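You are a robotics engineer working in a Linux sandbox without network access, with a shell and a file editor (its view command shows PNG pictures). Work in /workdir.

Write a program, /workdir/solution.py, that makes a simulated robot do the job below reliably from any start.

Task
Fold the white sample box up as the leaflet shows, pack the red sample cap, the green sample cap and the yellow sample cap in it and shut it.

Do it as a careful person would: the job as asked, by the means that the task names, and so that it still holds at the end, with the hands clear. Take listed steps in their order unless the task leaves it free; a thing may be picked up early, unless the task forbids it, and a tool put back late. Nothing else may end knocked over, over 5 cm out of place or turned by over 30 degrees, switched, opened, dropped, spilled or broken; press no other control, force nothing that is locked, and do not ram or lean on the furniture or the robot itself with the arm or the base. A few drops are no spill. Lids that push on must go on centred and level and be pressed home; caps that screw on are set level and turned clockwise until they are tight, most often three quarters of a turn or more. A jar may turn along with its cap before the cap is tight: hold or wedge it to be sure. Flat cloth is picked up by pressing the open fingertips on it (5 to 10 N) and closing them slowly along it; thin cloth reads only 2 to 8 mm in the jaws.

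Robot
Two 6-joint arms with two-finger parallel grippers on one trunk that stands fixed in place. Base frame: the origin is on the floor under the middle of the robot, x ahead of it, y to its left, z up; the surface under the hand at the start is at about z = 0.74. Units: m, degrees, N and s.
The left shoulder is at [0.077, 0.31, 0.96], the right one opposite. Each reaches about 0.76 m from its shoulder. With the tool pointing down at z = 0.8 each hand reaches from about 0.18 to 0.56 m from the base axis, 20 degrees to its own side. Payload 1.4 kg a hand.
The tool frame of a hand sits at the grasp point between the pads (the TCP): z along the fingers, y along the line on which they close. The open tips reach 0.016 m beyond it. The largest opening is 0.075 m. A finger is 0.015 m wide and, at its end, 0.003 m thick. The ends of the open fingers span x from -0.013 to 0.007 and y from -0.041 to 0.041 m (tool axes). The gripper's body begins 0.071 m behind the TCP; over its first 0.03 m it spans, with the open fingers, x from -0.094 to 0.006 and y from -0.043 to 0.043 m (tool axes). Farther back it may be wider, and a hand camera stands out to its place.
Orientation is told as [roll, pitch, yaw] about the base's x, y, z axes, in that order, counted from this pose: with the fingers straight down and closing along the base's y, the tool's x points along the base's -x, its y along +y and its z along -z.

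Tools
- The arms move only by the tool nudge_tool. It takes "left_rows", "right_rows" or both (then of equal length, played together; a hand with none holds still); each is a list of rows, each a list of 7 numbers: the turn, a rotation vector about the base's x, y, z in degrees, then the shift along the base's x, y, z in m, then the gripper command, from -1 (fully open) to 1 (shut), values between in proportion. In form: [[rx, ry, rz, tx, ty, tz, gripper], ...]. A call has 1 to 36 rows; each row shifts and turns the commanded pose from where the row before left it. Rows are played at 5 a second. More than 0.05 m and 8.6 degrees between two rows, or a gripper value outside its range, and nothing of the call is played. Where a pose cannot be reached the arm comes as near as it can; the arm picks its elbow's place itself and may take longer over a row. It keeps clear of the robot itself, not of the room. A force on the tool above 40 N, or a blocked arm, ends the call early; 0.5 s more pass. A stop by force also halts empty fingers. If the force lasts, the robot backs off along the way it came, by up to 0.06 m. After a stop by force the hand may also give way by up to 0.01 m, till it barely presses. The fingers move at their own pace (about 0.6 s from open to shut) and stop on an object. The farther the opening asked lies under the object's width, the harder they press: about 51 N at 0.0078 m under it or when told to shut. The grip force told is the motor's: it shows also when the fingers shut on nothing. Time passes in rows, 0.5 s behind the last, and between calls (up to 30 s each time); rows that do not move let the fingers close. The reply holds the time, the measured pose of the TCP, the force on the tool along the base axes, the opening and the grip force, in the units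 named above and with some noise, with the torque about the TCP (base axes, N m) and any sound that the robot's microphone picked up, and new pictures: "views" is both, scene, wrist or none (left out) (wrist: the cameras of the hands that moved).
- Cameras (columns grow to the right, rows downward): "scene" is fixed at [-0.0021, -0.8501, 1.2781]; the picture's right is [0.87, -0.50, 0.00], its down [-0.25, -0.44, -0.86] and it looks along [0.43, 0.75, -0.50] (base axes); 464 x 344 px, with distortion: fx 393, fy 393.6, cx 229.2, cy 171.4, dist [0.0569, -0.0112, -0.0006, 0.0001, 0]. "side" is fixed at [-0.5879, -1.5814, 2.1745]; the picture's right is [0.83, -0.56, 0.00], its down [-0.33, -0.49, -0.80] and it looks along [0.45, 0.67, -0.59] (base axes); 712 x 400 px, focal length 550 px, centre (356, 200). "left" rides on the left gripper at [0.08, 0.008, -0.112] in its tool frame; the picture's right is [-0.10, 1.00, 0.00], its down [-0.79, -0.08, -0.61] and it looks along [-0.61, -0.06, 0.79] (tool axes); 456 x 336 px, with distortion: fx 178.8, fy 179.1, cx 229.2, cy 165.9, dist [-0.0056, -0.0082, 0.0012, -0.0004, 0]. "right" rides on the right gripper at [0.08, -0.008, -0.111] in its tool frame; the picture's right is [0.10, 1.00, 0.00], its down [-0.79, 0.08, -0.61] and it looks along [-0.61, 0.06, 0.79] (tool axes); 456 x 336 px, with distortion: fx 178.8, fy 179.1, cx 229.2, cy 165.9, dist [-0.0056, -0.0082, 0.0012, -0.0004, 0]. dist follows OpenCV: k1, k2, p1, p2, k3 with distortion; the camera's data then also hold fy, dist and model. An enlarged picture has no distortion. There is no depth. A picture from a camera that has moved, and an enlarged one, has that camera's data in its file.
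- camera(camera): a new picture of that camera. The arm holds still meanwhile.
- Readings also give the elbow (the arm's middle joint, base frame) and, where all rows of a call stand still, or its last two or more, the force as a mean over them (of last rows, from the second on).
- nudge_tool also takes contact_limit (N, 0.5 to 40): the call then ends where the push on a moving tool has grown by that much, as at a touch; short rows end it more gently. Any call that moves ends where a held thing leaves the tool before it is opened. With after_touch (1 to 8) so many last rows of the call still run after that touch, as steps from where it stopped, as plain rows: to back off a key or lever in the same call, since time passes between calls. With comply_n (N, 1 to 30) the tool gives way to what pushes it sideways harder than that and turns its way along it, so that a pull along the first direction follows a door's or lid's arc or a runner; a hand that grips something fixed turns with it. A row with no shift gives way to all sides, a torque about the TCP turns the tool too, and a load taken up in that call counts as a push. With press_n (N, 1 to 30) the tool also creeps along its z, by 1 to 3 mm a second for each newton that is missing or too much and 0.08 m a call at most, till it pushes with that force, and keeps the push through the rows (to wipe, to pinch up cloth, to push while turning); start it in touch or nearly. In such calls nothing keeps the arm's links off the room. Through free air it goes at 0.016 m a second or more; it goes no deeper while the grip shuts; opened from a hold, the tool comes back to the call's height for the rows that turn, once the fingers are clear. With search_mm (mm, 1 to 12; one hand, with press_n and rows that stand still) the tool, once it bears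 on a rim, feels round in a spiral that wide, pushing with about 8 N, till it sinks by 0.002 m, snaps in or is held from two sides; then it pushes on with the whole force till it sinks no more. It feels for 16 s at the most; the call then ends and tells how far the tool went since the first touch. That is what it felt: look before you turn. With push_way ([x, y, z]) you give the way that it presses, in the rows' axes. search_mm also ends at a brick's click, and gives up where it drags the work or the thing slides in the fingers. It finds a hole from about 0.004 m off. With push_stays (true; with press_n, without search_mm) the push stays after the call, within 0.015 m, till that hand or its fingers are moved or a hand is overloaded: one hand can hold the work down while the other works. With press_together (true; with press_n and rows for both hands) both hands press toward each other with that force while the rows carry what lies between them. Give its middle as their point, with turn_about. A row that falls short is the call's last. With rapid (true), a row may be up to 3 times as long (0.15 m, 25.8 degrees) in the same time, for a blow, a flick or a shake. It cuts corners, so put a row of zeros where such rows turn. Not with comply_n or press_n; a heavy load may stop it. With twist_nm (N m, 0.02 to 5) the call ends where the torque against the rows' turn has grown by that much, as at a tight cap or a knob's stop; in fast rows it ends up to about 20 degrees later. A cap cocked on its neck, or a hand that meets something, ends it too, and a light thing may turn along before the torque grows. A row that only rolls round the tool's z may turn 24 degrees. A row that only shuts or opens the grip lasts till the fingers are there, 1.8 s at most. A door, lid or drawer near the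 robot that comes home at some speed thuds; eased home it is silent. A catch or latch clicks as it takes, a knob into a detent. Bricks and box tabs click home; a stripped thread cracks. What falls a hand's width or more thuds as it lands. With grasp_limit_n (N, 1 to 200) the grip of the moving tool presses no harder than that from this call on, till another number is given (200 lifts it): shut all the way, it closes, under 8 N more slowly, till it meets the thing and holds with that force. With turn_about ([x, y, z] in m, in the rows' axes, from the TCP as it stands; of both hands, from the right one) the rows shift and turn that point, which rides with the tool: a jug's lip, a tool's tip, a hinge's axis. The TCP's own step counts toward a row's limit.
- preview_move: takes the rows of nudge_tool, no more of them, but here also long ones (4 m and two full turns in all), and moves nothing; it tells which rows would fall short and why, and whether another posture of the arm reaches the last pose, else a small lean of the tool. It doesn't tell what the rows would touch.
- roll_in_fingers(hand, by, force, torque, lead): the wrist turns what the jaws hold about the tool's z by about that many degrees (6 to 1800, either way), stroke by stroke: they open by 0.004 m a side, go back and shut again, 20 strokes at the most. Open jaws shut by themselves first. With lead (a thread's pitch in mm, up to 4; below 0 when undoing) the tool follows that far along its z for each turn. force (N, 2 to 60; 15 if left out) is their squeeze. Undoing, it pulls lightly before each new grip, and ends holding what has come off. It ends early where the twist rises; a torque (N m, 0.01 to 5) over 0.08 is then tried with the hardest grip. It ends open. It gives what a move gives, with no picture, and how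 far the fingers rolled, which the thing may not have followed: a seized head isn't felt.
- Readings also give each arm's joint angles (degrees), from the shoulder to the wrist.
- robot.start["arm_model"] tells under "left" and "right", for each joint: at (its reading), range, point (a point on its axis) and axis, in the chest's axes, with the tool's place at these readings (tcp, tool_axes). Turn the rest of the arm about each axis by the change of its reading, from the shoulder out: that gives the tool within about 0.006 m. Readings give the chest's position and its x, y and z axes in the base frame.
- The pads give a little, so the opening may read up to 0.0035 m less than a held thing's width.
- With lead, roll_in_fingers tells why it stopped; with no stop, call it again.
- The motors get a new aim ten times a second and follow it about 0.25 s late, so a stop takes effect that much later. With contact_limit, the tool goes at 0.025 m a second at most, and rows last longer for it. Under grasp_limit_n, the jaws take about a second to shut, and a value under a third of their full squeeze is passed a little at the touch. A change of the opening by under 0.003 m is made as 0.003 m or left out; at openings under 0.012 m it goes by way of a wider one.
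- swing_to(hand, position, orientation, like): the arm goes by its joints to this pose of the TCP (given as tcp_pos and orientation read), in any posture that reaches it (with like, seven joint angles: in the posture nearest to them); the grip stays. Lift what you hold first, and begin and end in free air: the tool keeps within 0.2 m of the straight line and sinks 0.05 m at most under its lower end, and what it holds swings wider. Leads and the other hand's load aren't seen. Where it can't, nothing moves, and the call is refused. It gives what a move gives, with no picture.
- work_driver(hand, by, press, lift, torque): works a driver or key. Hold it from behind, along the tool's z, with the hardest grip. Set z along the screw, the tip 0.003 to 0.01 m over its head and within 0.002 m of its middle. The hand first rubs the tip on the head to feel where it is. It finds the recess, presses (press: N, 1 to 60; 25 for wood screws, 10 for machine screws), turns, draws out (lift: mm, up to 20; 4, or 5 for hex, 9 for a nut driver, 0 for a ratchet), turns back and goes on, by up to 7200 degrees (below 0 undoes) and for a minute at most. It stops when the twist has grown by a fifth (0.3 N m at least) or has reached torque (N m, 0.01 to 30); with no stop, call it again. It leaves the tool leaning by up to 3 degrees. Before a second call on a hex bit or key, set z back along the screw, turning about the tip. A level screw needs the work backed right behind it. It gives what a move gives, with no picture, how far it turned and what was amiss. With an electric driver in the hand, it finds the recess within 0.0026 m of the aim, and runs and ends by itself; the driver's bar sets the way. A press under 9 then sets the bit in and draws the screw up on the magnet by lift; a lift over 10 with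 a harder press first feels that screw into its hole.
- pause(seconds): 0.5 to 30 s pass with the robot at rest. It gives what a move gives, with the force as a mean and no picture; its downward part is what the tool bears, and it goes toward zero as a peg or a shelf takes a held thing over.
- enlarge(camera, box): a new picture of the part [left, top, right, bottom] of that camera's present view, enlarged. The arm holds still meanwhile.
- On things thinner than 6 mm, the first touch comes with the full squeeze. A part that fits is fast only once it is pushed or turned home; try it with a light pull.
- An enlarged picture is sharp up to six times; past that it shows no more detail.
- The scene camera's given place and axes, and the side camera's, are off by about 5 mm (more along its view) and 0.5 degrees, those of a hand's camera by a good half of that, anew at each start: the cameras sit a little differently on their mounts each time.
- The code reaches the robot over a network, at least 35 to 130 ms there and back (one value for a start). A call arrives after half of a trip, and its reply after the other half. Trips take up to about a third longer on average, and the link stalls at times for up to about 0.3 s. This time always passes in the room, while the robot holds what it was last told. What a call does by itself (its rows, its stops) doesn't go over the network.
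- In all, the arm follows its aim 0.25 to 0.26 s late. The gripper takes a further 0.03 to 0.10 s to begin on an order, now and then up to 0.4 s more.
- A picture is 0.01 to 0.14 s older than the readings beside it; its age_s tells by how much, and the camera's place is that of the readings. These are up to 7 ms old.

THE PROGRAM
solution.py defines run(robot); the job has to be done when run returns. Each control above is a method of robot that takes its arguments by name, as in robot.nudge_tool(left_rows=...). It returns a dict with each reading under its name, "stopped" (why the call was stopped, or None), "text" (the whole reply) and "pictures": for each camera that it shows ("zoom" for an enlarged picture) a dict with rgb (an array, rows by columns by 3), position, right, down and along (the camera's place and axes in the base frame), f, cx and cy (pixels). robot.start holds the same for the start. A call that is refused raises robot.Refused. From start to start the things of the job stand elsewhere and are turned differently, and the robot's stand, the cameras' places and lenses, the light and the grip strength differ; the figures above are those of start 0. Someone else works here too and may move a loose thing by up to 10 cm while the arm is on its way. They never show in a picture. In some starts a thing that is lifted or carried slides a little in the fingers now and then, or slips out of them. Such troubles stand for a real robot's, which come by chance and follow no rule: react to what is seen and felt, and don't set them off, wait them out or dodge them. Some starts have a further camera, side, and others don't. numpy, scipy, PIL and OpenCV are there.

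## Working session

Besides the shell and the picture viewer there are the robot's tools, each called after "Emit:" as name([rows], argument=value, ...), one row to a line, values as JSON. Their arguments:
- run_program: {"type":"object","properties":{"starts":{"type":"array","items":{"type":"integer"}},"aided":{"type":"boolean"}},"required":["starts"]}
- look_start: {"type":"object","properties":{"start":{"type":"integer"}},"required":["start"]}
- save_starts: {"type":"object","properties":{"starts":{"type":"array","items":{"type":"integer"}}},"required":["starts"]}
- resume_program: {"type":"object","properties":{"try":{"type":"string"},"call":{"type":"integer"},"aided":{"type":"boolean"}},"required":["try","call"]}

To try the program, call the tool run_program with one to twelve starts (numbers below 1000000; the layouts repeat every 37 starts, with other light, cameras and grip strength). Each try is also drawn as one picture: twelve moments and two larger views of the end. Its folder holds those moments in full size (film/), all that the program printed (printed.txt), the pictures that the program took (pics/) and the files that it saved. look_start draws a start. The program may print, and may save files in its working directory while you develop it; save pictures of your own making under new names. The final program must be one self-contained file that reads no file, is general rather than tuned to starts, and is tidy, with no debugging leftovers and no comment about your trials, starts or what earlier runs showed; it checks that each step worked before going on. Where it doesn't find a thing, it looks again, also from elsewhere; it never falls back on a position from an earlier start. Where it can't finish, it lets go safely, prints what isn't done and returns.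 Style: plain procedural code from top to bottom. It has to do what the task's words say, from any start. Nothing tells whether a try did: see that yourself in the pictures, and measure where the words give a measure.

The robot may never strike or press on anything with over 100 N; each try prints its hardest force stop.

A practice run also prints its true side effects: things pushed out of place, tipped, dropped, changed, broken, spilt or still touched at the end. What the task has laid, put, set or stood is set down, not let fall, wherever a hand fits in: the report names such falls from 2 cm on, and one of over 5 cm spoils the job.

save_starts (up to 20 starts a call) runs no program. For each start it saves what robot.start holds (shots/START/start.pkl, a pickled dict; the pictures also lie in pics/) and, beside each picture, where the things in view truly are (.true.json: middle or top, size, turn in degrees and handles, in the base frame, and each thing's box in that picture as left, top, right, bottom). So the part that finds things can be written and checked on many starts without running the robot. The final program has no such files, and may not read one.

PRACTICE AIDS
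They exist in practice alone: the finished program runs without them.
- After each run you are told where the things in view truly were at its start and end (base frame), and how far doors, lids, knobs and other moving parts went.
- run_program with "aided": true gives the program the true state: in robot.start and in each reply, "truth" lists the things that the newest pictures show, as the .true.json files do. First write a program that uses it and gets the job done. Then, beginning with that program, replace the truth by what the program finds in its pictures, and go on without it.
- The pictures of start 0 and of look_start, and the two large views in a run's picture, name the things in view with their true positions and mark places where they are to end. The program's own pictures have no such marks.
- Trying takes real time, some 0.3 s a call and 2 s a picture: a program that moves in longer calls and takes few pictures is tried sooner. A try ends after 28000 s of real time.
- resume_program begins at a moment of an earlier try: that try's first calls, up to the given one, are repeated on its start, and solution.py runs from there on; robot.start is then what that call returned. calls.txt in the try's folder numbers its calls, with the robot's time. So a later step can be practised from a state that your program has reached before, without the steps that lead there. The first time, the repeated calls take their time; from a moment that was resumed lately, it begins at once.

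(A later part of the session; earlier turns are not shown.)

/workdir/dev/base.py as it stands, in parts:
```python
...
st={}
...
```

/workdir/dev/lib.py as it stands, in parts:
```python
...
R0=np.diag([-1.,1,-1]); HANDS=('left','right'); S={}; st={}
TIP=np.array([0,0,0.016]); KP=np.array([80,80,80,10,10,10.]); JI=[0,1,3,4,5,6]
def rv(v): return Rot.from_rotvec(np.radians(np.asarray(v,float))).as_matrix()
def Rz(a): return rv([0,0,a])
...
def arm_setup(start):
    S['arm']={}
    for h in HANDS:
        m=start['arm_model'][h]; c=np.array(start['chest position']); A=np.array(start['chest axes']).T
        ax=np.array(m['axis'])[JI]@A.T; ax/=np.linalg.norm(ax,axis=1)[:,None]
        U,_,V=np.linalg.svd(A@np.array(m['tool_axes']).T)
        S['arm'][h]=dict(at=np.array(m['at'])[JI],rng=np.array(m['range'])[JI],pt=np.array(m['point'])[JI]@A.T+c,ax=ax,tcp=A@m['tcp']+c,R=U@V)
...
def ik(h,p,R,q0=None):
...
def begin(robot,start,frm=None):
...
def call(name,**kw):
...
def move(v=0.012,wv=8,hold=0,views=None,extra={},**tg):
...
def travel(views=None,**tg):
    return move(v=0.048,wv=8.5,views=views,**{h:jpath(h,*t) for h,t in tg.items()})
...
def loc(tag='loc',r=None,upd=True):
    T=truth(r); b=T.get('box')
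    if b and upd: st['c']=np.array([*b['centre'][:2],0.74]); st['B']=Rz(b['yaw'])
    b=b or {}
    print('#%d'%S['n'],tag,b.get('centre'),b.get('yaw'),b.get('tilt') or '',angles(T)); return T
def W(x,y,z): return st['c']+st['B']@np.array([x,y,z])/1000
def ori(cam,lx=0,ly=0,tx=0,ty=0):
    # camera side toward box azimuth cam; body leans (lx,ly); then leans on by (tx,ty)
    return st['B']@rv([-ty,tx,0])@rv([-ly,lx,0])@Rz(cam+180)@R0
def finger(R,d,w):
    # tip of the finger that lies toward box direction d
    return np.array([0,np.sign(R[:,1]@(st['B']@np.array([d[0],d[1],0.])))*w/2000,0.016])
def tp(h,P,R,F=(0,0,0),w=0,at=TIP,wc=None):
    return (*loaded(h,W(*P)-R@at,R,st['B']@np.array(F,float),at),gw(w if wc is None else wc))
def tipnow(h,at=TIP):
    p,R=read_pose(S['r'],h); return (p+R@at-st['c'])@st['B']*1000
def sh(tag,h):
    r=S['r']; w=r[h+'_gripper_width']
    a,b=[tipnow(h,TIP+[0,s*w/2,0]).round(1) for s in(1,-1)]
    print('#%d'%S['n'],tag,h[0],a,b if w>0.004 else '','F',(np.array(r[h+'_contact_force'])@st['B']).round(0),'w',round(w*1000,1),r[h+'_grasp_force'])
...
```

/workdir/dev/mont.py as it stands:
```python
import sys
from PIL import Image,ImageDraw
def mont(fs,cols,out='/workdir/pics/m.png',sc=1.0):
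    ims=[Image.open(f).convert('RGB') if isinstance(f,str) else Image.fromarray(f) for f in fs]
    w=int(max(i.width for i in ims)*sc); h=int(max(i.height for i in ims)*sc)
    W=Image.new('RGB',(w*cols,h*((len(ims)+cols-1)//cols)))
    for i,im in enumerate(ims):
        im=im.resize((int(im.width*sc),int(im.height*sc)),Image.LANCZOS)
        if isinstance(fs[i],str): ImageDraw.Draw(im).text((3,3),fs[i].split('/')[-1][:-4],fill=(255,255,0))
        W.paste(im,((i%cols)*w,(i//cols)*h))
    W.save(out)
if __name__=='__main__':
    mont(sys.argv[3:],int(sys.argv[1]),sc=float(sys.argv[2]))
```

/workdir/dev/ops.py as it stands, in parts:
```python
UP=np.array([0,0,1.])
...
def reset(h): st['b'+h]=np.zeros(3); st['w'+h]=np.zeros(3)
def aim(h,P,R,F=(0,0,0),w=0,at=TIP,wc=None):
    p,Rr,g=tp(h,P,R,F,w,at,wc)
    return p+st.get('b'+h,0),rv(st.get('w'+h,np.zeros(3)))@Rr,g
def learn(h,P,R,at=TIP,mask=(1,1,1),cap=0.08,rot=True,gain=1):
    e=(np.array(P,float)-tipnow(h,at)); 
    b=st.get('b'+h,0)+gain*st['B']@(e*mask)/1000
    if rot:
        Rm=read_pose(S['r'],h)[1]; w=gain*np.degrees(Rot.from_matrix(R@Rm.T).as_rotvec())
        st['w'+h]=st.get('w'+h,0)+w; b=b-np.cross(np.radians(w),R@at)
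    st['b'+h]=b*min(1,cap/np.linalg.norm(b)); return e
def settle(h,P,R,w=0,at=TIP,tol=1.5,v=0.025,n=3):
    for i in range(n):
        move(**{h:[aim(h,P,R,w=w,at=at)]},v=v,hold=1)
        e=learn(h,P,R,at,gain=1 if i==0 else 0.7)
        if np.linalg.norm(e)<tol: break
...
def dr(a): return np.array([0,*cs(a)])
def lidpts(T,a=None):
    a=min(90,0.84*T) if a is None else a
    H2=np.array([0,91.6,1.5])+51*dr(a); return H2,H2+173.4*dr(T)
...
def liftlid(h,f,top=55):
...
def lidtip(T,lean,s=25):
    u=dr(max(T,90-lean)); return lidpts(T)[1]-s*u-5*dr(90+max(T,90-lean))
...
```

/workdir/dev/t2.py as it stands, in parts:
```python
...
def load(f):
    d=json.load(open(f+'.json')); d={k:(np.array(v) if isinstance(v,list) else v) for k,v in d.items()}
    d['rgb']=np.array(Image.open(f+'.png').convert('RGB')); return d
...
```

View /workdir/pics/m.png

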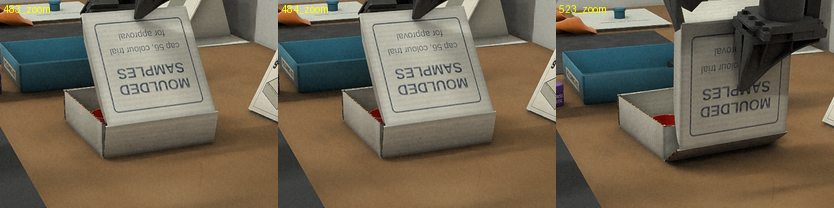

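```bash
cd /workdir; python3 dev/mont.py 2 1.2 runs/064_start2/pics/484_zoom.png runs/064_start2/pics/491_zoom.png runs/064_start2/film/01_567s.png runs/064_start2/film/03_599s.png; python3 - <<'EOF'
import pickle,numpy as np
np.set_printoptions(suppress=True)
H=pickle.load(open('/workdir/runs/064_start2/hist.pkl','rb'))
for n in range(416,425):
    r=H[n]['r']
    if 'right_tcp_pos' in r: print(n,r['right_tcp_pos'],r['right_orientation'],r['right_contact_force'],r['left_tcp_pos'],r['right_joint angles'])
EOF
```

```text
418 [0.4175, -0.1212, 0.9007] [11.3, -0.8, 2.4] [1.9, 0.6, 0.6] [0.3959, 0.2025, 0.8364] [20.3, 35.2, 0.0, 77.2, 63.4, 79.5, 18.2]
419 [0.4194, -0.1104, 0.7735] [13.1, -1.1, 2.6] [-0.6, -0.9, -1.3] [0.396, 0.2026, 0.8364] [21.0, 46.0, 0.0, 89.7, 39.1, 77.9, 18.8]
420 [0.418, -0.0842, 0.7601] [11.5, -1.3, 2.2] [2.0, 0.4, -0.3] [0.3959, 0.2026, 0.8364] [24.7, 49.2, 0.0, 87.0, 38.3, 79.9, 22.9]
421 [0.4138, -0.0835, 0.7604] [11.5, 0.0, 2.0] [0.2, -0.5, 0.5] [0.396, 0.2025, 0.8364] [24.9, 49.4, 0.0, 86.6, 39.4, 79.5, 23.3]
422 [0.4121, -0.0706, 0.7565] [11.4, 0.4, 2.2] [-1.0, -1.1, 3.3] [0.396, 0.2025, 0.8364] [26.4, 51.0, 0.0, 84.6, 39.9, 79.4, 24.7]
423 [0.4116, -0.0703, 0.7553] [11.3, 0.4, 2.3] [-0.5, -1.2, 11.8] [0.396, 0.2026, 0.8364] [26.6, 51.1, 0.0, 84.7, 39.9, 79.6, 24.7]
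```

View /workdir/pics/m.png

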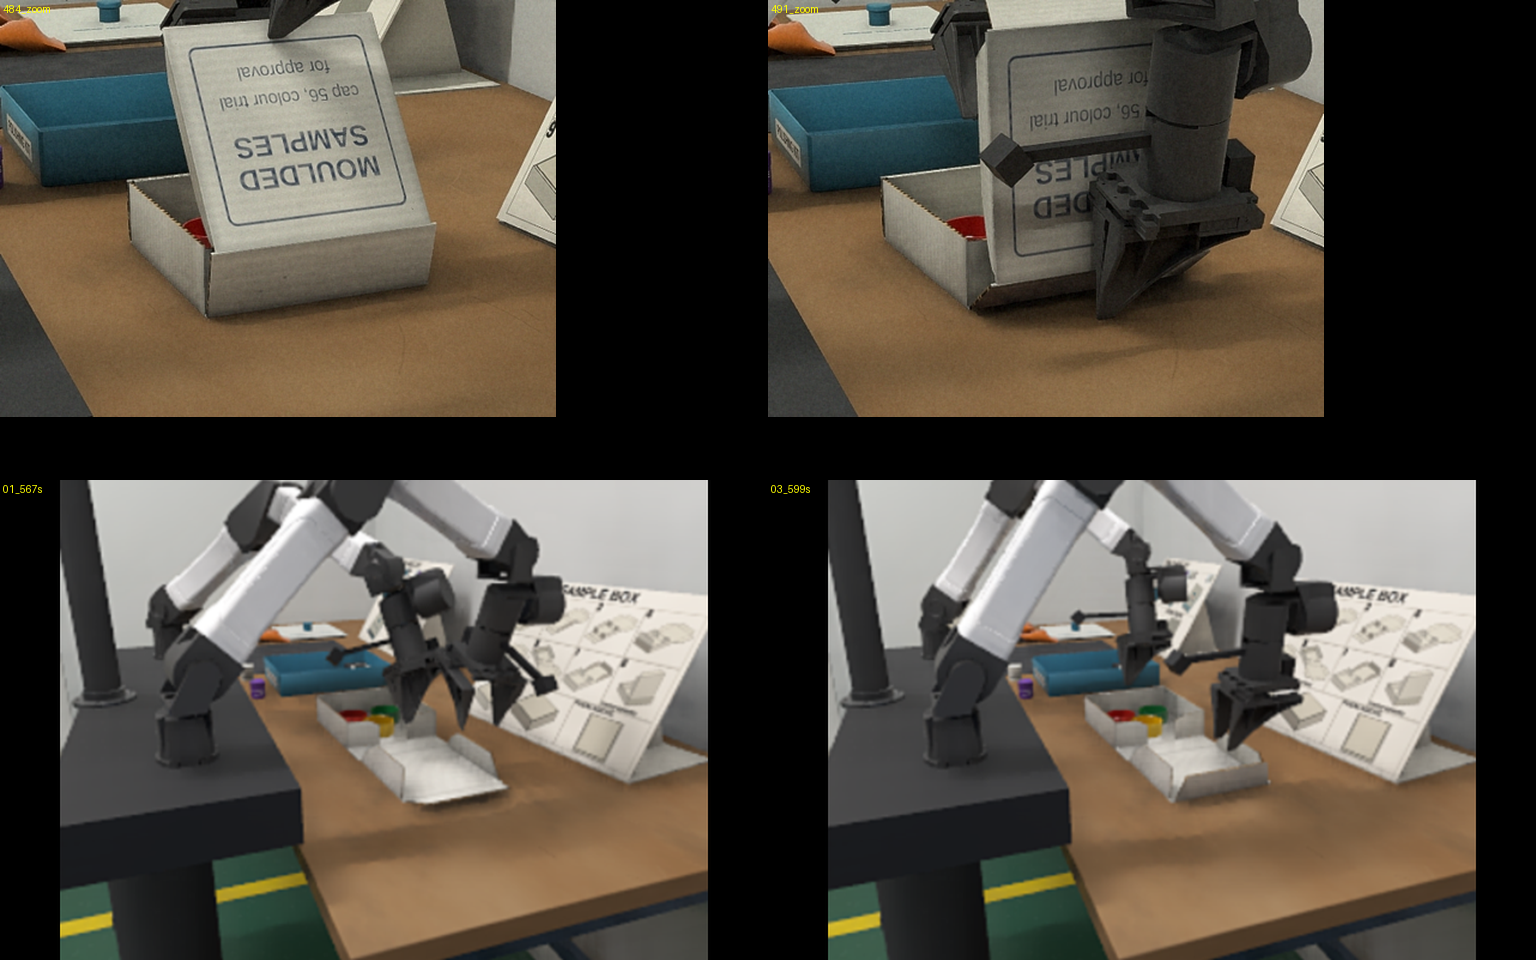

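```bash
cd /workdir; cat > dev/e14.py <<'EOF'
def run(robot):
    begin(robot,2,('063_start2',416)); st['lax']=0; loc(); sh('',"right")
    R=ori(0,0,0,0,12); reset('right'); travel(right=tp('right',(0,165,150),R)); loc(upd=False)
    move(right=[tp('right',(0,160,20),R)],v=0.03); loc(upd=False)
    for y in(140,130,122,114,106):
        move(right=[tp('right',(0,y,6),R)],v=0.01,hold=1); sh('','right'); loc(upd=False)
EOF
cat dev/lib.py dev/ops.py dev/e14.py > solution.py
```

```text
(no output)
```

Emit:
resume_program(try="063_start2", call=416, aided=true)

```text
start 2: the program ran to its end; ended at 654 s after 5 calls; force stops 1, the hardest at 40 N; side effects: sample carton lid is still touched; picture: runs/065_start2/film.png
truly, at the start (base frame, m): white sample box middle [0.409, -0.18, 0.741], turned 172.0 degrees; red sample cap middle [0.278, 0.177, 0.753], turned 145.0 degrees; white sample box inside top [0.409, -0.182, 0.743], turned 172.0 degrees; green sample cap middle [0.496, 0.147, 0.753], turned 28.0 degrees; yellow sample cap middle [0.381, 0.129, 0.753], turned 1.0 degrees; white sample box right side middle [0.298, -0.164, 0.741], turned to 0.0 degrees (shut 90.0, open 0.0); white sample box right front ear middle [0.315, -0.048, 0.741], turned to -0.0 degrees (shut 90.0, open 0.0); white sample box front wall middle [0.426, -0.064, 0.741], turned to -0.0 degrees (shut 90.0, open 0.0); white sample box right back ear middle [0.282, -0.28, 0.741], turned to 0.0 degrees (shut 90.0, open 0.0); purple paste jar middle [0.235, 0.345, 0.759], turned -90.0 degrees; white sample box inner wall middle [0.434, -0.007, 0.741], turned to 0.0 degrees (shut 90.0, open 0.0); white sample box wall top middle [0.43, -0.035, 0.741],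 turned to -0.0 degrees (shut 90.0, open 0.0); white sample box back wall middle [0.393, -0.296, 0.741], turned to -0.0 degrees (shut 90.0, open 0.0); white sample box left side middle [0.52, -0.196, 0.741], turned to 0.0 degrees (shut 90.0, open 0.0); teal box middle [0.42, 0.43, 0.767], turned -90.0 degrees; white sample box left front ear middle [0.537, -0.08, 0.741], turned to -0.0 degrees (shut 90.0, open 0.0)
truly, at the end (base frame, m): white sample box middle [0.409, 0.046, 0.741], turned -177.0 degrees; red sample cap middle [0.371, 0.059, 0.756], turned 132.0 degrees; white sample box inside top [0.409, 0.045, 0.743], turned -177.0 degrees; green sample cap middle [0.441, 0.067, 0.756], turned 4.0 degrees; yellow sample cap middle [0.405, 0.007, 0.756], turned -38.0 degrees; white sample box lid middle [0.415, -0.096, 0.838], turned to 77.5 degrees (shut 90.0, open 0.0); white sample box wall top middle [0.405, 0.135, 0.793], turned to 81.1 degrees (shut 90.0, open 0.0); white sample box left lid wing middle [0.492, -0.073, 0.842], turned to 100.5 degrees (shut 90.0, open 0.0); white sample box right lid wing middle [0.337, -0.08, 0.842], turned to 103.4 degrees (shut 90.0, open 0.0); white sample box lid flap middle [0.414, -0.078, 0.932], turned to 69.9 degrees (shut 90.0, open 0.0); white sample box front wall middle [0.405, 0.138, 0.767], turned to 89.5 degrees (shut 90.0, open 0.0); white sample box inner wall middle [0.405, 0.131, 0.768], turned to 98.0 degrees (shut 90.0, open 0.0); white sample box back wall middle [0.414, -0.07, 0.747], turned to 11.7 degrees (shut 90.0, open 0.0); white sample box right back ear middle [0.355, -0.046, 0.767], turned to 86.0 degrees (shut 90.0, open 0.0); white sample box left back ear middle [0.47, -0.04, 0.767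], turned to 89.3 degrees (shut 90.0, open 0.0); white sample box right side middle [0.322, 0.042, 0.767], turned to 90.6 degrees (shut 90.0, open 0.0)
truly, parts that move: white sample box right side turns from 90 (shut) to 0 (open) degrees: 0 at the start, 0 to 90.6 on the way, 90.6 at the end; white sample box right front ear turns from 90 (shut) to 0 (open) degrees: -0 at the start, -0 to -0 on the way, -0 at the end; white sample box front wall turns from 90 (shut) to 0 (open) degrees: -0 at the start, -0 to 89.5 on the way, 89.5 at the end; white sample box right back ear turns from 90 (shut) to 0 (open) degrees: 0 at the start, 0 to 87.5 on the way, 86 at the end; white sample box inner wall turns from 90 (shut) to 0 (open) degrees: 0 at the start, 0 to 98 on the way, 98 at the end; white sample box wall top turns from 90 (shut) to 0 (open) degrees: -0 at the start, -0 to 81.1 on the way, 81.1 at the end; white sample box back wall turns from 90 (shut) to 0 (open) degrees: -0 at the start, -0 to 76.2 on the way, 11.7 at the end; white sample box left side turns from 90 (shut) to 0 (open) degrees: 0 at the start, 0 to 90.8 on the way, 90.8 at the end
#417 loc [0.409, 0.046, 0.742] -178.0  lf=70 l=51 wt=81 fw=90 iw=98 rlw=103 llw=101 bw=76 ls=91 rs=91 lbe=90
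#417  r [ -1.8   9.7 179.8]  F [ 0.  0. -0.] w 0.0 44.2
#419 loc [0.409, 0.046, 0.741] -178.0  l=36 lf=70 wt=81 llw=101 rlw=103 fw=90 iw=98 bw=48 lbe=90 rbe=88 rs=91
STOP stopped in row 5 (right hand): the force on the tool passed its limit at 40 N (the readings are from after the stop); the commanded pose is now the measured one
#421 abort [0.409, 0.046, 0.741] -177.0  l=78 wt=81 llw=100 rlw=103 lf=70 fw=90 iw=98 bw=12 rbe=86 lbe=89 rs=91
```

```bash
cd /workdir; cat >> dev/ops.py <<'EOF'
def lidwp(T,N=0):
    lean=np.interp(T,[50,110],[45,25]); R=ori(0,0,0,0,lean); w=np.interp(T,[55,110],[0,54]); s=np.interp(T,[50,120],[150,48])
    if T<=45: P=lidtip(T,45)
    else: P=lidpts(T)[0]+s*dr(T)-4*dr(T+90)
    F=np.interp(T,[0,90,180],[40,120,190])/s*(dr(T+90) if T<120 else dr(np.interp(T,[120,140],[235,265])))-N*UP
    return P,R,F,w,finger(R,(0,-1),w)
def swing():
    h='right'; R=ori(0,0,0,0,45); reset(h); E=lidpts(0)[1]
    travel(right=aim(h,E+[0,45,70],R)); settle(h,E+[0,20,5],R,n=2)
    move(right=[aim(h,E+[0,-20,4],R)],v=0.01,hold=1)
    def step(T):
        P,R,F,w,at=lidwp(T); move(right=[aim(h,P,R,F,w,at)],v=0.015,hold=1); e=learn(h,P,R,at,gain=0.6,cap=0.03); loc('%d %s'%(T,e.round(0)),upd=False)
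    for T in (25,45,65,85,103,120): step(T)
    P,RL,w,N=st['holdleft']
    move(left=[tp('left',P,RL),tp('left',(8,-60,72),RL),tp('left',(8,-160,85),ori(0,0,-35))],v=0.02)
    for T in (133,145,156): step(T)
    return loc()
def tuck(T):
    a,b,f=[T[k]['now'] if k in T else 90 for k in('back wall','lid','lid flap')]; h='left'
    RL=ori(0,0,0,0,-50); reset(h); H=lidpts(180)[0]
    def pt(t,f,off=4): return H+173.4*dr(t)+25*dr(t+f)-off*dr(t+f+90)
    travel(left=aim(h,pt(a+b,f,30),RL)); settle(h,pt(a+b,f,12),RL,n=2)
    for t,ff,F in((a+b,f+5,1),(158,f+15,3),(160,103,4.5),(162,105,4.8),(165,104,4.8),(168,102,4.8)):
        P=pt(t,ff); u=H-P; u/=np.linalg.norm(u); Q,R,G,w,at=lidwp(t)
        move(left=[aim(h,P,RL,F*u)],right=[aim('right',Q,R,G+[0,-0.7*F,0],w,at)],v=0.008,hold=1); e=P-tipnow(h); loc('%d %s'%(t,e.round(0)),upd=False)
    Q,R,G,w,at=lidwp(172,2)
    move(left=[aim(h,P,RL),aim(h,P+[0,-22,8],RL),aim(h,(0,-150,125),RL)],right=[aim('right',Q,R,G,w,at)],v=0.015,hold=1); loc(upd=False)
    Q,R,G,w,at=lidwp(182,6)
    move(right=[aim('right',Q,R,G,w,at)],v=0.008,hold=20); loc(upd=False)
    move(right=[aim('right',Q+[0,2,8],R,(0,0,0),w,at)],v=0.004);  loc(upd=False)
    move(right=[aim('right',Q+[0,50,120],R,(0,0,0),w,at)],v=0.02); loc()
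    call('pause',seconds=30); loc()
EOF
cat > dev/e13.py <<'EOF'
def run(robot):
    begin(robot,2,('063_start2',400)); st['lax']=0
    tuck(swing())
EOF
cat dev/lib.py dev/ops.py dev/e13.py > solution.py
```

```text
(no output)
```

Emit:
resume_program(try="063_start2", call=400, aided=true)

```text
start 2: the program ran to its end; ended at 714 s after 49 calls; force stops 0; side effects: sample carton lid is still touched; picture: runs/066_start2/film.png
truly, at the start (base frame, m): white sample box middle [0.409, -0.18, 0.741], turned 172.0 degrees; red sample cap middle [0.278, 0.177, 0.753], turned 145.0 degrees; white sample box inside top [0.409, -0.182, 0.743], turned 172.0 degrees; green sample cap middle [0.496, 0.147, 0.753], turned 28.0 degrees; yellow sample cap middle [0.381, 0.129, 0.753], turned 1.0 degrees; white sample box right side middle [0.298, -0.164, 0.741], turned to 0.0 degrees (shut 90.0, open 0.0); white sample box right front ear middle [0.315, -0.048, 0.741], turned to -0.0 degrees (shut 90.0, open 0.0); white sample box front wall middle [0.426, -0.064, 0.741], turned to -0.0 degrees (shut 90.0, open 0.0); white sample box right back ear middle [0.282, -0.28, 0.741], turned to 0.0 degrees (shut 90.0, open 0.0); purple paste jar middle [0.235, 0.345, 0.759], turned -90.0 degrees; white sample box inner wall middle [0.434, -0.007, 0.741], turned to 0.0 degrees (shut 90.0, open 0.0); white sample box wall top middle [0.43, -0.035, 0.741], turned to -0.0 degrees (shut 90.0, open 0.0); white sample box back wall middle [0.393, -0.296, 0.741], turned to -0.0 degrees (shut 90.0, open 0.0); white sample box left side middle [0.52, -0.196, 0.741], turned to 0.0 degrees (shut 90.0, open 0.0); teal box middle [0.42, 0.43, 0.767], turned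 -90.0 degrees; white sample box left front ear middle [0.537, -0.08, 0.741], turned to -0.0 degrees (shut 90.0, open 0.0)
truly, at the end (base frame, m): white sample box middle [0.399, 0.223, 0.742], turned -176.0 degrees; red sample cap middle [0.351, 0.216, 0.756], turned 116.0 degrees; white sample box inside top [0.399, 0.221, 0.743], turned -176.0 degrees; green sample cap middle [0.433, 0.238, 0.756], turned 9.0 degrees; yellow sample cap middle [0.397, 0.181, 0.756], turned -36.0 degrees; white sample box lid flap middle [0.412, 0.047, 0.956], turned to 69.9 degrees (shut 90.0, open 0.0); white sample box lid middle [0.41, 0.068, 0.863], turned to 8.1 degrees (shut 90.0, open 0.0); white sample box wall top middle [0.392, 0.311, 0.793], turned to 81.1 degrees (shut 90.0, open 0.0); white sample box inner wall middle [0.392, 0.308, 0.768], turned to 98.0 degrees (shut 90.0, open 0.0); white sample box front wall middle [0.392, 0.315, 0.767], turned to 89.5 degrees (shut 90.0, open 0.0); white sample box right lid wing middle [0.332, 0.078, 0.874], turned to 103.3 degrees (shut 90.0, open 0.0); white sample box left lid wing middle [0.487, 0.09, 0.874], turned to 100.5 degrees (shut 90.0, open 0.0); white sample box right front ear middle [0.335, 0.307, 0.767], turned to 89.6 degrees (shut 90.0, open 0.0); white sample box left side middle [0.485, 0.229, 0.767], turned to 90.8 degrees (shut 90.0, open 0.0); white sample box right side middle [0.313, 0.217, 0.767], turned to 90.5 degrees (shut 90.0, open 0.0); white sample box left back ear middle [0.463, 0.139, 0.767], turned to 89.2 degrees (shut 90.0, open 0.0)
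truly, parts that move: white sample box right side turns from 90 (shut) to 0 (open) degrees: 0 at the start, 0 to 90.8 on the way, 90.5 at the end; white sample box right front ear turns from 90 (shut) to 0 (open) degrees: -0 at the start, -0 to 89.6 on the way, 89.6 at the end; white sample box front wall turns from 90 (shut) to 0 (open) degrees: -0 at the start, -0 to 89.5 on the way, 89.5 at the end; white sample box right back ear turns from 90 (shut) to 0 (open) degrees: 0 at the start, 0 to 90.1 on the way, 88.2 at the end; white sample box inner wall turns from 90 (shut) to 0 (open) degrees: 0 at the start, 0 to 98 on the way, 98 at the end; white sample box wall top turns from 90 (shut) to 0 (open) degrees: -0 at the start, -0 to 81.1 on the way, 81.1 at the end; white sample box back wall turns from 90 (shut) to 0 (open) degrees: -0 at the start, -0 to 90.5 on the way, 57.2 at the end; white sample box left side turns from 90 (shut) to 0 (open) degrees: 0 at the start, 0 to 90.8 on the way, 90.8 at the end
98 fw=90 wt=81 lfe=90 l=2 rs=91 ls=91 llw=101 rlw=104 rbe=86 lbe=89
#408 45 [0. 1. 3.] [0.409, 0.038, 0.741] -178.0  lf=70 iw=98 fw=90 wt=81 l=8 rs=91 llw=101 ls=91 rlw=104 rbe=87 lbe=89 bw=38
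#410 65 [ 1. -0. -2.] [0.409, 0.038, 0.741] -178.0  iw=98 fw=90 lf=70 wt=81 l=11 rs=91 llw=101 rlw=104 ls=91 rbe=88 lbe=89 bw=54
#412 85 [-1.  3. -7.] [0.409, 0.038, 0.741] -178.0  iw=98 l=11 fw=90 wt=81 lf=70 rlw=104 llw=101 rs=91 ls=91 bw=74 rbe=89 lbe=89
#414 103 [-0.  3. -2.] [0.409, 0.038, 0.741] -178.0  l=10 iw=98 fw=90 wt=81 rs=91 llw=101 rlw=103 bw=90 ls=91 lf=70 lbe=90 rbe=90
#416 120 [ 1. -6.  5.] [0.409, 0.038, 0.741] -178.0  iw=98 fw=90 wt=81 l=20 bw=90 lbe=90 rs=91 rbe=90 llw=101 ls=91 rlw=103 lf=70
#419 133 [-3. -3. 10.] [0.404, 0.105, 0.741] -177.0  wt=81 l=9 iw=98 fw=90 bw=67 rlw=103 llw=100 rbe=88 lbe=89 lf=70 rs=91 ls=91
#421 145 [-3. -6.  7.] [0.404, 0.11, 0.742] -177.0  wt=81 l=9 iw=98 fw=90 bw=66 rlw=103 rbe=88 lbe=89 llw=100 rs=91 ls=91
#423 156 [-0. -3.  4.] [0.404, 0.121, 0.741] -177.0  wt=81 l=9 iw=98 fw=90 bw=64 rbe=88 lbe=89 rlw=103 llw=100 rs=91 ls=91
#424 loc [0.404, 0.121, 0.741] -177.0  wt=81 l=9 iw=98 fw=90 bw=64 rbe=88 lbe=89 rlw=103 llw=100 rs=91 ls=91
#429 73 [0. 2. 3.] [0.406, 0.136, 0.744] -174.0 2 lf=70 l=8 rlw=103 llw=100 bw=62 rbe=88 lbe=89 rs=91 ls=91 wt=81 iw=98
#431 158 [-2. -5. -4.] [0.403, 0.208, 0.742] -176.0  l=9 bw=65 rbe=88 rlw=103 wt=81 lbe=89 llw=100 rs=91 iw=98 ls=91 fw=90 lf=70
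#433 160 [-3. -9. -6.] [0.403, 0.215, 0.742] -176.0  l=9 bw=65 rbe=88 rlw=103 lbe=89 wt=81 rs=91 llw=100 ls=91 iw=98 fw=90 lf=70
#435 162 [-3. -9. -8.] [0.403, 0.215, 0.741] -176.0  l=9 bw=65 rbe=88 rlw=103 lbe=89 wt=81 rs=91 llw=100 ls=91 iw=98 fw=90 lf=70
#437 165 [ -4. -10.  -8.] [0.403, 0.216, 0.741] -176.0  l=9 bw=64 rbe=88 rs=91 rlw=103 wt=81 lbe=89 ls=91 llw=100 iw=98 fw=90 lf=70
#439 168 [ -4. -12.  -9.] [0.403, 0.217, 0.741] -176.0  l=9 bw=64 rs=91 rbe=88 wt=81 rlw=103 lbe=89 ls=91 iw=98 llw=100 fw=90
#441 loc [0.403, 0.217, 0.741] -176.0  l=8 bw=58 wt=81 rbe=88 iw=98 rlw=103 fw=90 lbe=89 llw=100 rs=91 ls=91
#443 loc [0.401, 0.221, 0.742] -174.0  l=8 wt=81 bw=53 iw=98 fw=90 rbe=88 rlw=103 lbe=89 llw=100 ls=91 rs=91
#445 loc [0.4, 0.222, 0.741] -175.0  l=8 bw=60 wt=81 rbe=88 rlw=103 iw=98 fw=90 lbe=89 llw=100 ls=91 lf=70
#447 loc [0.399, 0.223, 0.742] -176.0  lf=70 l=8 wt=81 iw=98 fw=90 rlw=103 llw=100 ls=91 rs=91 lbe=89 bw=57
#449 loc [0.399, 0.223, 0.742] -176.0  lf=70 l=8 wt=81 iw=98 fw=90 rlw=103 llw=100 ls=91 rs=90 lbe=89 bw=57
```

```bash
cd /workdir; cat dev/geo.py dev/chk.py dev/t5.py; cat > dev/t8.py <<'EOF'
exec(open('/workdir/dev/lib.py').read()); exec(open('/workdir/dev/ops.py').read())
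s=pickle.load(open('/workdir/shots/2/start.pkl','rb')); arm_setup(s)
for c in((0.41,0.04),(0.37,0.04),(0.41,0.0),(0.37,-0.02)):
  st['c']=np.array([*c,0.74]); st['B']=Rz(180)
  for cam in(90,75):
    R=st['B']@rv([45,0,0])@Rz(cam+180)@R0
    for P in((0,-80,58),(0,-80,100)):
        q,e=ik('left',W(*P)-R@TIP,R); print(c,cam,P,q.round(0),round(e,4))
EOF
python3 dev/t8.py
```

```text
def chain(a,b,r,n): return [(*(np.array(a,float)+(np.array(b,float)-a)*t),r) for t in np.linspace(0,1,n)]
BODY=np.array([(x,y,-75,13) for x in(-84,-58,-32,-6) for y in(-31,0,31)]+chain((-44,0,-112),(-44,0,-175),29,4)+chain((0,0,-150),(60,0,-131),9,4)+[(90,0,-121,19)])/1000
FINGER=np.array([(0,1.6,13,3),(0,2,4,4),(-10,2,4,4),(1,3,-9,5),(-22,3,-9,5),(1,6,-24,6),(-18,6,-24,6),(-36,6,-24,6),(-4,13,-50,11),(-30,13,-50,11),(-52,13,-48,11),(-72,13,-56,10),(-88,13,-60,8)])/1000
def spheres(h,q,w):
    p,R,pts,axs,J=fk(h,q,True)
    F=FINGER+[0,w/2000,0,0]; H=np.vstack([F,F*[1,-1,1,1],BODY]); H=np.c_[p+H[:,:3]@R.T,H[:,3]]
    out=(pts[4]-pts[5])@axs[4]; o=axs[4]*np.sign(out); c=pts[4]-o*abs(out)
    wrist=[(*(c+o*0.04),.036),(*(c+o*0.066),.036),(*c,.03),(*pts[3],.036),(*((pts[3]+c+o*0.07)/2),.028)]
    fore=chain(pts[2],pts[3],.033,8)[:-1]
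    upper=chain(pts[1],pts[2],.036,8)+chain(pts[0]-[0,0,.05],pts[0],.04,3)
    return H,np.array(wrist),np.array(fore),np.array(upper)
def gap(A,B): return (np.linalg.norm(A[:,None,:3]-B[None,:,:3],axis=2)-A[:,None,3]-B[None,:,3]).min()
def boxgap(A,lo,hi): return (np.linalg.norm(np.maximum(np.maximum(lo-A[:,:3],A[:,:3]-hi),0),axis=1)-A[:,3]).min()
def gaps(poses):
    out={}; A={}
    for h,(p,R,w) in poses.items():
        q,e=ik(h,p,R); A[h]=H,Wr,Fo,Up=spheres(h,q,w); r=S['arm'][h]['rng']
        out[h[0]]=dict(q=q.round(0),lim=round(float(np.minimum(q-r[:,0],r[:,1]-q).min()-e*1000)),slab=round(1000*boxgap(np.vstack([H,Wr]),np.array([-1,-.42,.79]),np.array([.15,.42,.86]))),own=round(1000*gap(np.vstack([H,Wr]),Up)))
    if len(A)==2: out['two']=round(1000*gap(np.vstack(A['left']),np.vstack(A['right'])))
    return out
import sys; sys.path.insert(0,'/workdir/dev')
from lib import *
s=pickle.load(open('/workdir/shots/2/start.pkl','rb')); arm_setup(s)
st['c']=np.array([0.409,-0.18,0.74]); st['B']=Rz(172)
def q(h,P,R,at=TIP):
    a,e=ik(h,W(*P)-R@at,R); print(h,P,a.round(0),round(e,4))
exec(open('/workdir/dev/chk.py').read()); exec(open('/workdir/dev/geo.py').read()); exec(open('/workdir/dev/ops.py').read())
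st['c']=np.array([0.406,0.042,0.74]); st['B']=Rz(184)
def g(h,P,R,w,H,at=TIP):
    G=gaps({h:(W(*P)-R@at,R,w),other(h):H}); print(np.round(P),G[h[0]],G['two'],G[other(h)[0]]['q'])
RH=ori(0,10,-22); H=(W(5,175,3)-RH@TIP,RH,0)
for sx in(1,-1):
  R=ori(90,0,20,sx*5,0)
  for x,z in((135,3),(82,38),(48,6)): g('right',(sx*x,262,z),R,60,H,finger(R,(sx,0),60))
RH=ori(0,14,-28); H=(W(5,225,3)-RH@TIP,RH,0); R=ori(0,0,0,0,8)
for y,z in((368,3),(316,38),(282,6)): g('right',(0,y,z),R,60,H,finger(R,(0,1),60))
(0.41, 0.04) 90 (0, -80, 58) [  3.  39. 115.  22.  45.  95.] 0.0
(0.41, 0.04) 90 (0, -80, 100) [  3.  32. 114.  30.  45.  95.] 0.0
(0.41, 0.04) 75 (0, -80, 58) [  3.  41. 112.  24.  45.  80.] 0.0
(0.41, 0.04) 75 (0, -80, 100) [  3.  34. 111.  32.  45.  80.] 0.0
(0.37, 0.04) 90 (0, -80, 58) [  4.  34. 127.  16.  45.  95.] 0.0
(0.37, 0.04) 90 (0, -80, 100) [  4.  26. 125.  25.  45.  95.] 0.0
(0.37, 0.04) 75 (0, -80, 58) [  4.  35. 123.  18.  45.  80.] 0.0
(0.37, 0.04) 75 (0, -80, 100) [  4.  28. 122.  26.  45.  80.] 0.0
(0.41, 0.0) 90 (0, -80, 58) [ 10.  39. 116.  15.  46. 104.] 0.0
(0.41, 0.0) 90 (0, -80, 100) [ 10.  32. 115.  23.  46. 104.] 0.0
(0.41, 0.0) 75 (0, -80, 58) [ 10.  40. 113.  17.  46.  88.] 0.0
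(0.41, 0.0) 75 (0, -80, 100) [ 10.  34. 112.  25.  46.  88.] 0.0
(0.37, -0.02) 90 (0, -80, 58) [ 14.  34. 128.   5.  47. 110.] 0.0
(0.37, -0.02) 90 (0, -80, 100) [ 14.  26. 126.  14.  47. 110.] 0.0
(0.37, -0.02) 75 (0, -80, 58) [ 14.  35. 124.   7.  47.  95.] 0.0
(0.37, -0.02) 75 (0, -80, 100) [ 14.  27. 123.  16.  47.  95.] 0.0
```

```bash
cd /workdir; cat >> dev/ops.py <<'EOF'
def rest():
    h='left'; R=ori(90,0,0,0,-43); at=np.array([-0.018,0,0.003]); reset(h); P=np.array([0,-85,55.])
    travel(left=aim(h,P+45*UP,R,at=at)); settle(h,P+10*UP,R,0,at,n=2)
    move(left=[aim(h,P,R,(0,0,-2),at=at)],v=0.004,hold=1); move(left=[aim(h,P,R,(0,1.5,-11),at=at)],v=0.015,hold=1); print('rest',tipnow(h,at).round(1))
def swing():
    h='right'; R=ori(0,0,0,0,45); reset(h); E=lidpts(0)[1]
    travel(right=aim(h,E+[0,45,70],R)); settle(h,E+[0,20,5],R,n=2)
    move(right=[aim(h,E+[0,-20,4],R)],v=0.01,hold=1)
    def step(T):
        P,R,F,w,at=lidwp(T); move(right=[aim(h,P,R,F,w,at)],v=0.015,hold=1); e=learn(h,P,R,at,gain=0.6,cap=0.03); loc('%d %s'%(T,e.round(0)),upd=False)
    for T in (25,45,65,85,103,120,133,145,154): step(T)
    return loc()
def tuck(T):
    a,b,f=[T[k]['now'] if k in T else 90 for k in('back wall','lid','lid flap')]; h='left'
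    RL=ori(90,0,0,0,-43); H=lidpts(180)[0]; A=np.array([0.006,0,0.016])
    def pt(t,f,off=1.5): return H+173.4*dr(t)+24*dr(t+f)-off*dr(t+f+90)
    move(left=[aim(h,(0,-66,63),RL,at=A),aim(h,(0,-66,70),RL,at=A),aim(h,(0,-118,72),RL,at=A)],v=0.015); settle(h,pt(a+b,f,14),RL,0,A,n=2); loc(upd=False)
    for t,ff,F in((a+b,f+5,1),(158,f+15,3),(160,103,4.5),(162,105,4.8),(165,104,4.8),(167,102,4.8)):
        P=pt(t,ff); u=H-P; u/=np.linalg.norm(u); Q,R,G,w,at=lidwp(t)
        move(left=[aim(h,P,RL,F*u,at=A)],right=[aim('right',Q,R,G+[0,-0.7*F,0],w,at)],v=0.008,hold=1); e=P-tipnow(h,A); loc('%d %s'%(t,e.round(0)),upd=False)
    Q,R,G,w,at=lidwp(172,2)
    move(left=[aim(h,P,RL,at=A),aim(h,P+[0,-22,8],RL,at=A),aim(h,(0,-150,125),RL)],right=[aim('right',Q,R,G,w,at)],v=0.015,hold=1); loc(upd=False)
    Q,R,G,w,at=lidwp(182,6)
    move(right=[aim('right',Q,R,G,w,at)],v=0.008,hold=20); loc(upd=False)
    move(right=[aim('right',Q+[0,2,8],R,(0,0,0),w,at)],v=0.004);  loc(upd=False)
    move(right=[aim('right',Q+[0,90,120],R,(0,0,0),w,at)],v=0.02); loc()
    call('pause',seconds=30); loc()
EOF
cat > dev/e13.py <<'EOF'
def run(robot):
    begin(robot,2,('063_start2',385)); st['lax']=0
    rest(); liftlid('right',75); tuck(swing())
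EOF
head -20 runs/063_start2/printed.txt | cut -c1-150
cat dev/lib.py dev/ops.py dev/e13.py > solution.py
```

```text
off -5.5 [ 1. -5.  5.]
#349 loc [0.409, 0.039, 0.742] -178.0  llw=46 rbe=86 rlw=104 lbe=89 lf=16 rs=91 ls=91 iw=98
8,-5,1 1,-3,-3 #352  [0.409, 0.039, 0.742] -178.0  llw=86 rbe=86 rlw=104 lf=16 lbe=89 rs=91 ls=91 iw=98 wt=81
-17,-3,5 -14,-3,8 -9,-3,5 -4,-2,3 -2,-2,2 
#359 7 [-29.8   7.1] [0.409, 0.039, 0.742] -178.0  llw=172 lf=16 rbe=86 rlw=104 lbe=89 rs=91 ls=91 iw=98 wt=81
#362 back [0.409, 0.039, 0.742] -178.0  llw=101 rbe=86 rlw=104 lbe=89 lf=16 rs=91 ls=91 iw=98 wt=81
#368 hold l [  7.9 199.5   1.6]  F [ 0. -2. 15.] w 0.0 44.2
off -7.2 [-1.  5. -1.]
#374 loc [0.409, 0.039, 0.742] -178.0  lf=58 rlw=104 llw=101 rbe=86 lbe=89 rs=91 ls=91 iw=98 wt=81
0,4,-2 0,2,2 #377  [0.409, 0.039, 0.742] -178.0  lf=96 rlw=104 llw=101 rbe=86 lbe=89 rs=91 ls=91 iw=98 wt=81
0,6,3 0,4,3 0,0,2 
#383 back [0.409, 0.039, 0.742] -178.0  lf=75 rlw=104 llw=101 rbe=86 lbe=89 rs=91 ls=91 iw=98 wt=81
#385 loc [0.409, 0.039, 0.742] -178.0  lf=75 rlw=104 llw=101 rbe=86 lbe=89 rs=91 ls=91 wt=81 iw=98
#389 hold l [  7.8 -48.9   0.7]  F [ 0. -1. 13.] w 0.0 43.8
#393 grip r [ -0.1 321.9  23.9]  F [ 0. -0.  0.] w 2.5 13.8
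#394 lifted r [ -4.7 213.3 201.6]  F [-0.  1.  1.] w 2.5 13.7
#395 loc [0.408, 0.038, 0.741] -178.0  lf=63 iw=98 fw=90 wt=81 rs=91 l=14 ls=91 rlw=104 llw=101 rbe=87 lbe=89
#397 loc [0.409, 0.038, 0.741] -178.0  lf=70 iw=98 fw=90 wt=81 lfe=90 rs=91 l=2 ls=91 rlw=104 llw=101 rbe=86
#400 left [0.409, 0.038, 0.741] -178.0  iw=98 fw=90 wt=81 lfe=90 lf=70 rs=91 ls=91 l=-1 rlw=104 rbe=86 llw=101
#410 loc [0.409, 0.038, 0.741] -178.0  iw=98 fw=90 lf=70 wt=81 l=28 rs=91 rlw=103 llw=101 ls=91 bw=90 rbe=90
```

Emit:
resume_program(try="063_start2", call=385, aided=true)

```text
start 2: the program ran to its end; ended at 708 s after 65 calls; force stops 0; side effects: none; picture: runs/067_start2/film.png
truly, at the start (base frame, m): white sample box middle [0.409, -0.18, 0.741], turned 172.0 degrees; red sample cap middle [0.278, 0.177, 0.753], turned 145.0 degrees; white sample box inside top [0.409, -0.182, 0.743], turned 172.0 degrees; green sample cap middle [0.496, 0.147, 0.753], turned 28.0 degrees; yellow sample cap middle [0.381, 0.129, 0.753], turned 1.0 degrees; white sample box right side middle [0.298, -0.164, 0.741], turned to 0.0 degrees (shut 90.0, open 0.0); white sample box right front ear middle [0.315, -0.048, 0.741], turned to -0.0 degrees (shut 90.0, open 0.0); white sample box front wall middle [0.426, -0.064, 0.741], turned to -0.0 degrees (shut 90.0, open 0.0); white sample box right back ear middle [0.282, -0.28, 0.741], turned to 0.0 degrees (shut 90.0, open 0.0); purple paste jar middle [0.235, 0.345, 0.759], turned -90.0 degrees; white sample box inner wall middle [0.434, -0.007, 0.741], turned to 0.0 degrees (shut 90.0, open 0.0); white sample box wall top middle [0.43, -0.035, 0.741], turned to -0.0 degrees (shut 90.0, open 0.0); white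 sample box back wall middle [0.393, -0.296, 0.741], turned to -0.0 degrees (shut 90.0, open 0.0); white sample box left side middle [0.52, -0.196, 0.741], turned to 0.0 degrees (shut 90.0, open 0.0); teal box middle [0.42, 0.43, 0.767], turned -90.0 degrees; white sample box left front ear middle [0.537, -0.08, 0.741], turned to -0.0 degrees (shut 90.0, open 0.0)
truly, at the end (base frame, m): white sample box middle [0.404, 0.066, 0.741], turned -177.0 degrees; red sample cap middle [0.366, 0.083, 0.756], turned 133.0 degrees; green sample cap middle [0.436, 0.089, 0.756], turned 5.0 degrees; yellow sample cap middle [0.401, 0.025, 0.756], turned -38.0 degrees; white sample box lid middle [0.409, -0.04, 0.866], turned to 50.3 degrees (shut 90.0, open 0.0); white sample box wall top middle [0.4, 0.154, 0.793], turned to 81.6 degrees (shut 90.0, open 0.0); white sample box lid flap middle [0.408, -0.003, 0.958], turned to 59.6 degrees (shut 90.0, open 0.0); white sample box front wall middle [0.4, 0.157, 0.767], turned to 89.5 degrees (shut 90.0, open 0.0); white sample box inner wall middle [0.4, 0.15, 0.768], turned to 97.5 degrees (shut 90.0, open 0.0); white sample box right lid wing middle [0.331, -0.024, 0.866], turned to 103.4 degrees (shut 90.0, open 0.0); white sample box left lid wing middle [0.487, -0.017, 0.866], turned to 100.5 degrees (shut 90.0, open 0.0); white sample box back wall middle [0.409, -0.042, 0.762], turned to 51.4 degrees (shut 90.0, open 0.0); white sample box right back ear middle [0.351, -0.026, 0.767], turned to 87.6 degrees (shut 90.0, open 0.0); white sample box left back ear middle [0.466, -0.02, 0.767], turned to 88.9 degrees (shut 90.0, open 0.0); white sample box left side middle [0.49, 0.07, 0.767], turned to 90.8 degrees (shut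 90.0, open 0.0); white sample box right side middle [0.318, 0.062, 0.767], turned to 90.5 degrees (shut 90.0, open 0.0)
truly, parts that move: white sample box right side turns from 90 (shut) to 0 (open) degrees: 0 at the start, 0 to 90.8 on the way, 90.5 at the end; white sample box right front ear turns from 90 (shut) to 0 (open) degrees: -0 at the start, -0 to -0 on the way, -0 at the end; white sample box front wall turns from 90 (shut) to 0 (open) degrees: -0 at the start, -0 to 90.5 on the way, 89.5 at the end; white sample box right back ear turns from 90 (shut) to 0 (open) degrees: 0 at the start, 0 to 90.1 on the way, 87.6 at the end; white sample box inner wall turns from 90 (shut) to 0 (open) degrees: 0 at the start, 0 to 98 on the way, 97.5 at the end; white sample box wall top turns from 90 (shut) to 0 (open) degrees: -0 at the start, -0 to 81.6 on the way, 81.6 at the end; white sample box back wall turns from 90 (shut) to 0 (open) degrees: -0 at the start, -0 to 90.5 on the way, 51.4 at the end; white sample box left side turns from 90 (shut) to 0 (open) degrees: 0 at the start, 0 to 90.8 on the way, 90.8 at the end
w=90 l=8 llw=101 rlw=104 ls=91 rs=90 lbe=89 rbe=87 bw=37
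#411 65 [-0.  0. -3.] [0.409, 0.037, 0.742] -178.0  wt=81 iw=98 fw=90 lf=70 l=11 llw=101 rlw=104 ls=91 rs=90 bw=54 lbe=89 rbe=88
#413 85 [-1.  0. -5.] [0.409, 0.037, 0.741] -178.0  wt=81 l=11 iw=98 fw=90 lf=70 rlw=104 llw=101 ls=91 rs=90 bw=73 lbe=89 rbe=89
#415 103 [-0.  4. -3.] [0.409, 0.037, 0.741] -178.0  wt=81 l=10 iw=98 fw=90 llw=101 rlw=103 bw=90 lf=70 lbe=90 rbe=90 ls=91 rs=90
#417 120 [ 2. -5.  2.] [0.409, 0.037, 0.741] -178.0  wt=82 iw=98 fw=90 l=19 bw=90 lbe=90 rbe=90 llw=101 rlw=103 ls=91 rs=90 lf=70
#419 133 [  1. -10.   4.] [0.409, 0.037, 0.741] -178.0  wt=82 iw=98 fw=90 bw=90 l=28 lbe=90 rbe=90 llw=101 rlw=103 ls=91 rs=90 lf=70
#421 145 [ 1. -5.  6.] [0.409, 0.037, 0.741] -178.0  wt=82 iw=98 fw=90 bw=90 l=49 lbe=90 rbe=90 lf=70 llw=101 rlw=103 ls=91 rs=90
#423 154 [ 0. -5.  5.] [0.409, 0.037, 0.741] -178.0  wt=82 iw=98 fw=90 bw=90 lf=70 lbe=90 l=59 rbe=90 llw=101 rlw=103 ls=91 rs=90
#424 loc [0.409, 0.037, 0.741] -178.0  wt=82 iw=98 fw=90 bw=90 lf=70 lbe=90 l=59 rbe=90 llw=101 rlw=103 ls=91 rs=90
#428 loc [0.407, 0.042, 0.741] -178.0  lf=70 bw=90 lbe=90 l=57 rbe=90 wt=82 llw=101 rlw=103 iw=98 fw=90 ls=91 rs=90
#430 149 [-0. -1. -6.] [0.406, 0.048, 0.741] -178.0  lf=83 bw=90 l=54 lbe=90 rbe=90 wt=82 iw=98 fw=90 llw=101 rlw=103 ls=91
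#432 158 [-3. -5. -5.] [0.405, 0.051, 0.741] -178.0  lf=105 bw=90 wt=82 l=58 lbe=90 rbe=90 iw=98 fw=90 llw=101 rlw=103 ls=91
#434 160 [-4. -6. -6.] [0.405, 0.055, 0.741] -178.0  lf=114 bw=90 wt=82 l=57 lbe=90 iw=98 rbe=90 fw=90 llw=101 rlw=103 ls=91
#436 162 [-4. -7. -7.] [0.405, 0.058, 0.741] -178.0  lf=108 wt=82 bw=90 iw=98 l=56 fw=90 lbe=90 rbe=90 llw=101 rlw=103 ls=91
#438 165 [-5. -9. -8.] [0.405, 0.058, 0.741] -178.0  lf=99 wt=82 bw=90 iw=98 fw=90 l=57 lbe=90 rbe=90 llw=101 rlw=103 ls=91
#440 167 [ -6. -11.  -8.] [0.405, 0.059, 0.741] -178.0  wt=82 lf=84 bw=90 iw=98 fw=90 l=58 lbe=90 rbe=90 llw=101 rlw=103 ls=91
#442 loc [0.405, 0.059, 0.741] -178.0  bw=90 lf=73 lbe=90 rbe=90 l=64 wt=82 llw=100 rlw=103 fw=90 iw=98 ls=91
#444 loc [0.405, 0.059, 0.741] -178.0  bw=90 lbe=90 rbe=90 l=85 lf=56 wt=82 llw=100 rlw=103 fw=90 iw=98 ls=91
#446 loc [0.405, 0.061, 0.741] -177.0  bw=88 lf=60 lbe=90 rbe=90 l=70 wt=82 llw=100 rlw=103 fw=90 iw=98 ls=91
#448 loc [0.404, 0.066, 0.741] -177.0  l=50 wt=82 lf=60 fw=90 iw=98 rlw=103 llw=100 bw=51 rbe=88 lbe=89 ls=91
#450 loc [0.404, 0.066, 0.741] -177.0  l=50 wt=82 lf=60 fw=90 iw=98 rlw=103 llw=100 bw=51 rbe=88 lbe=89 ls=91
```

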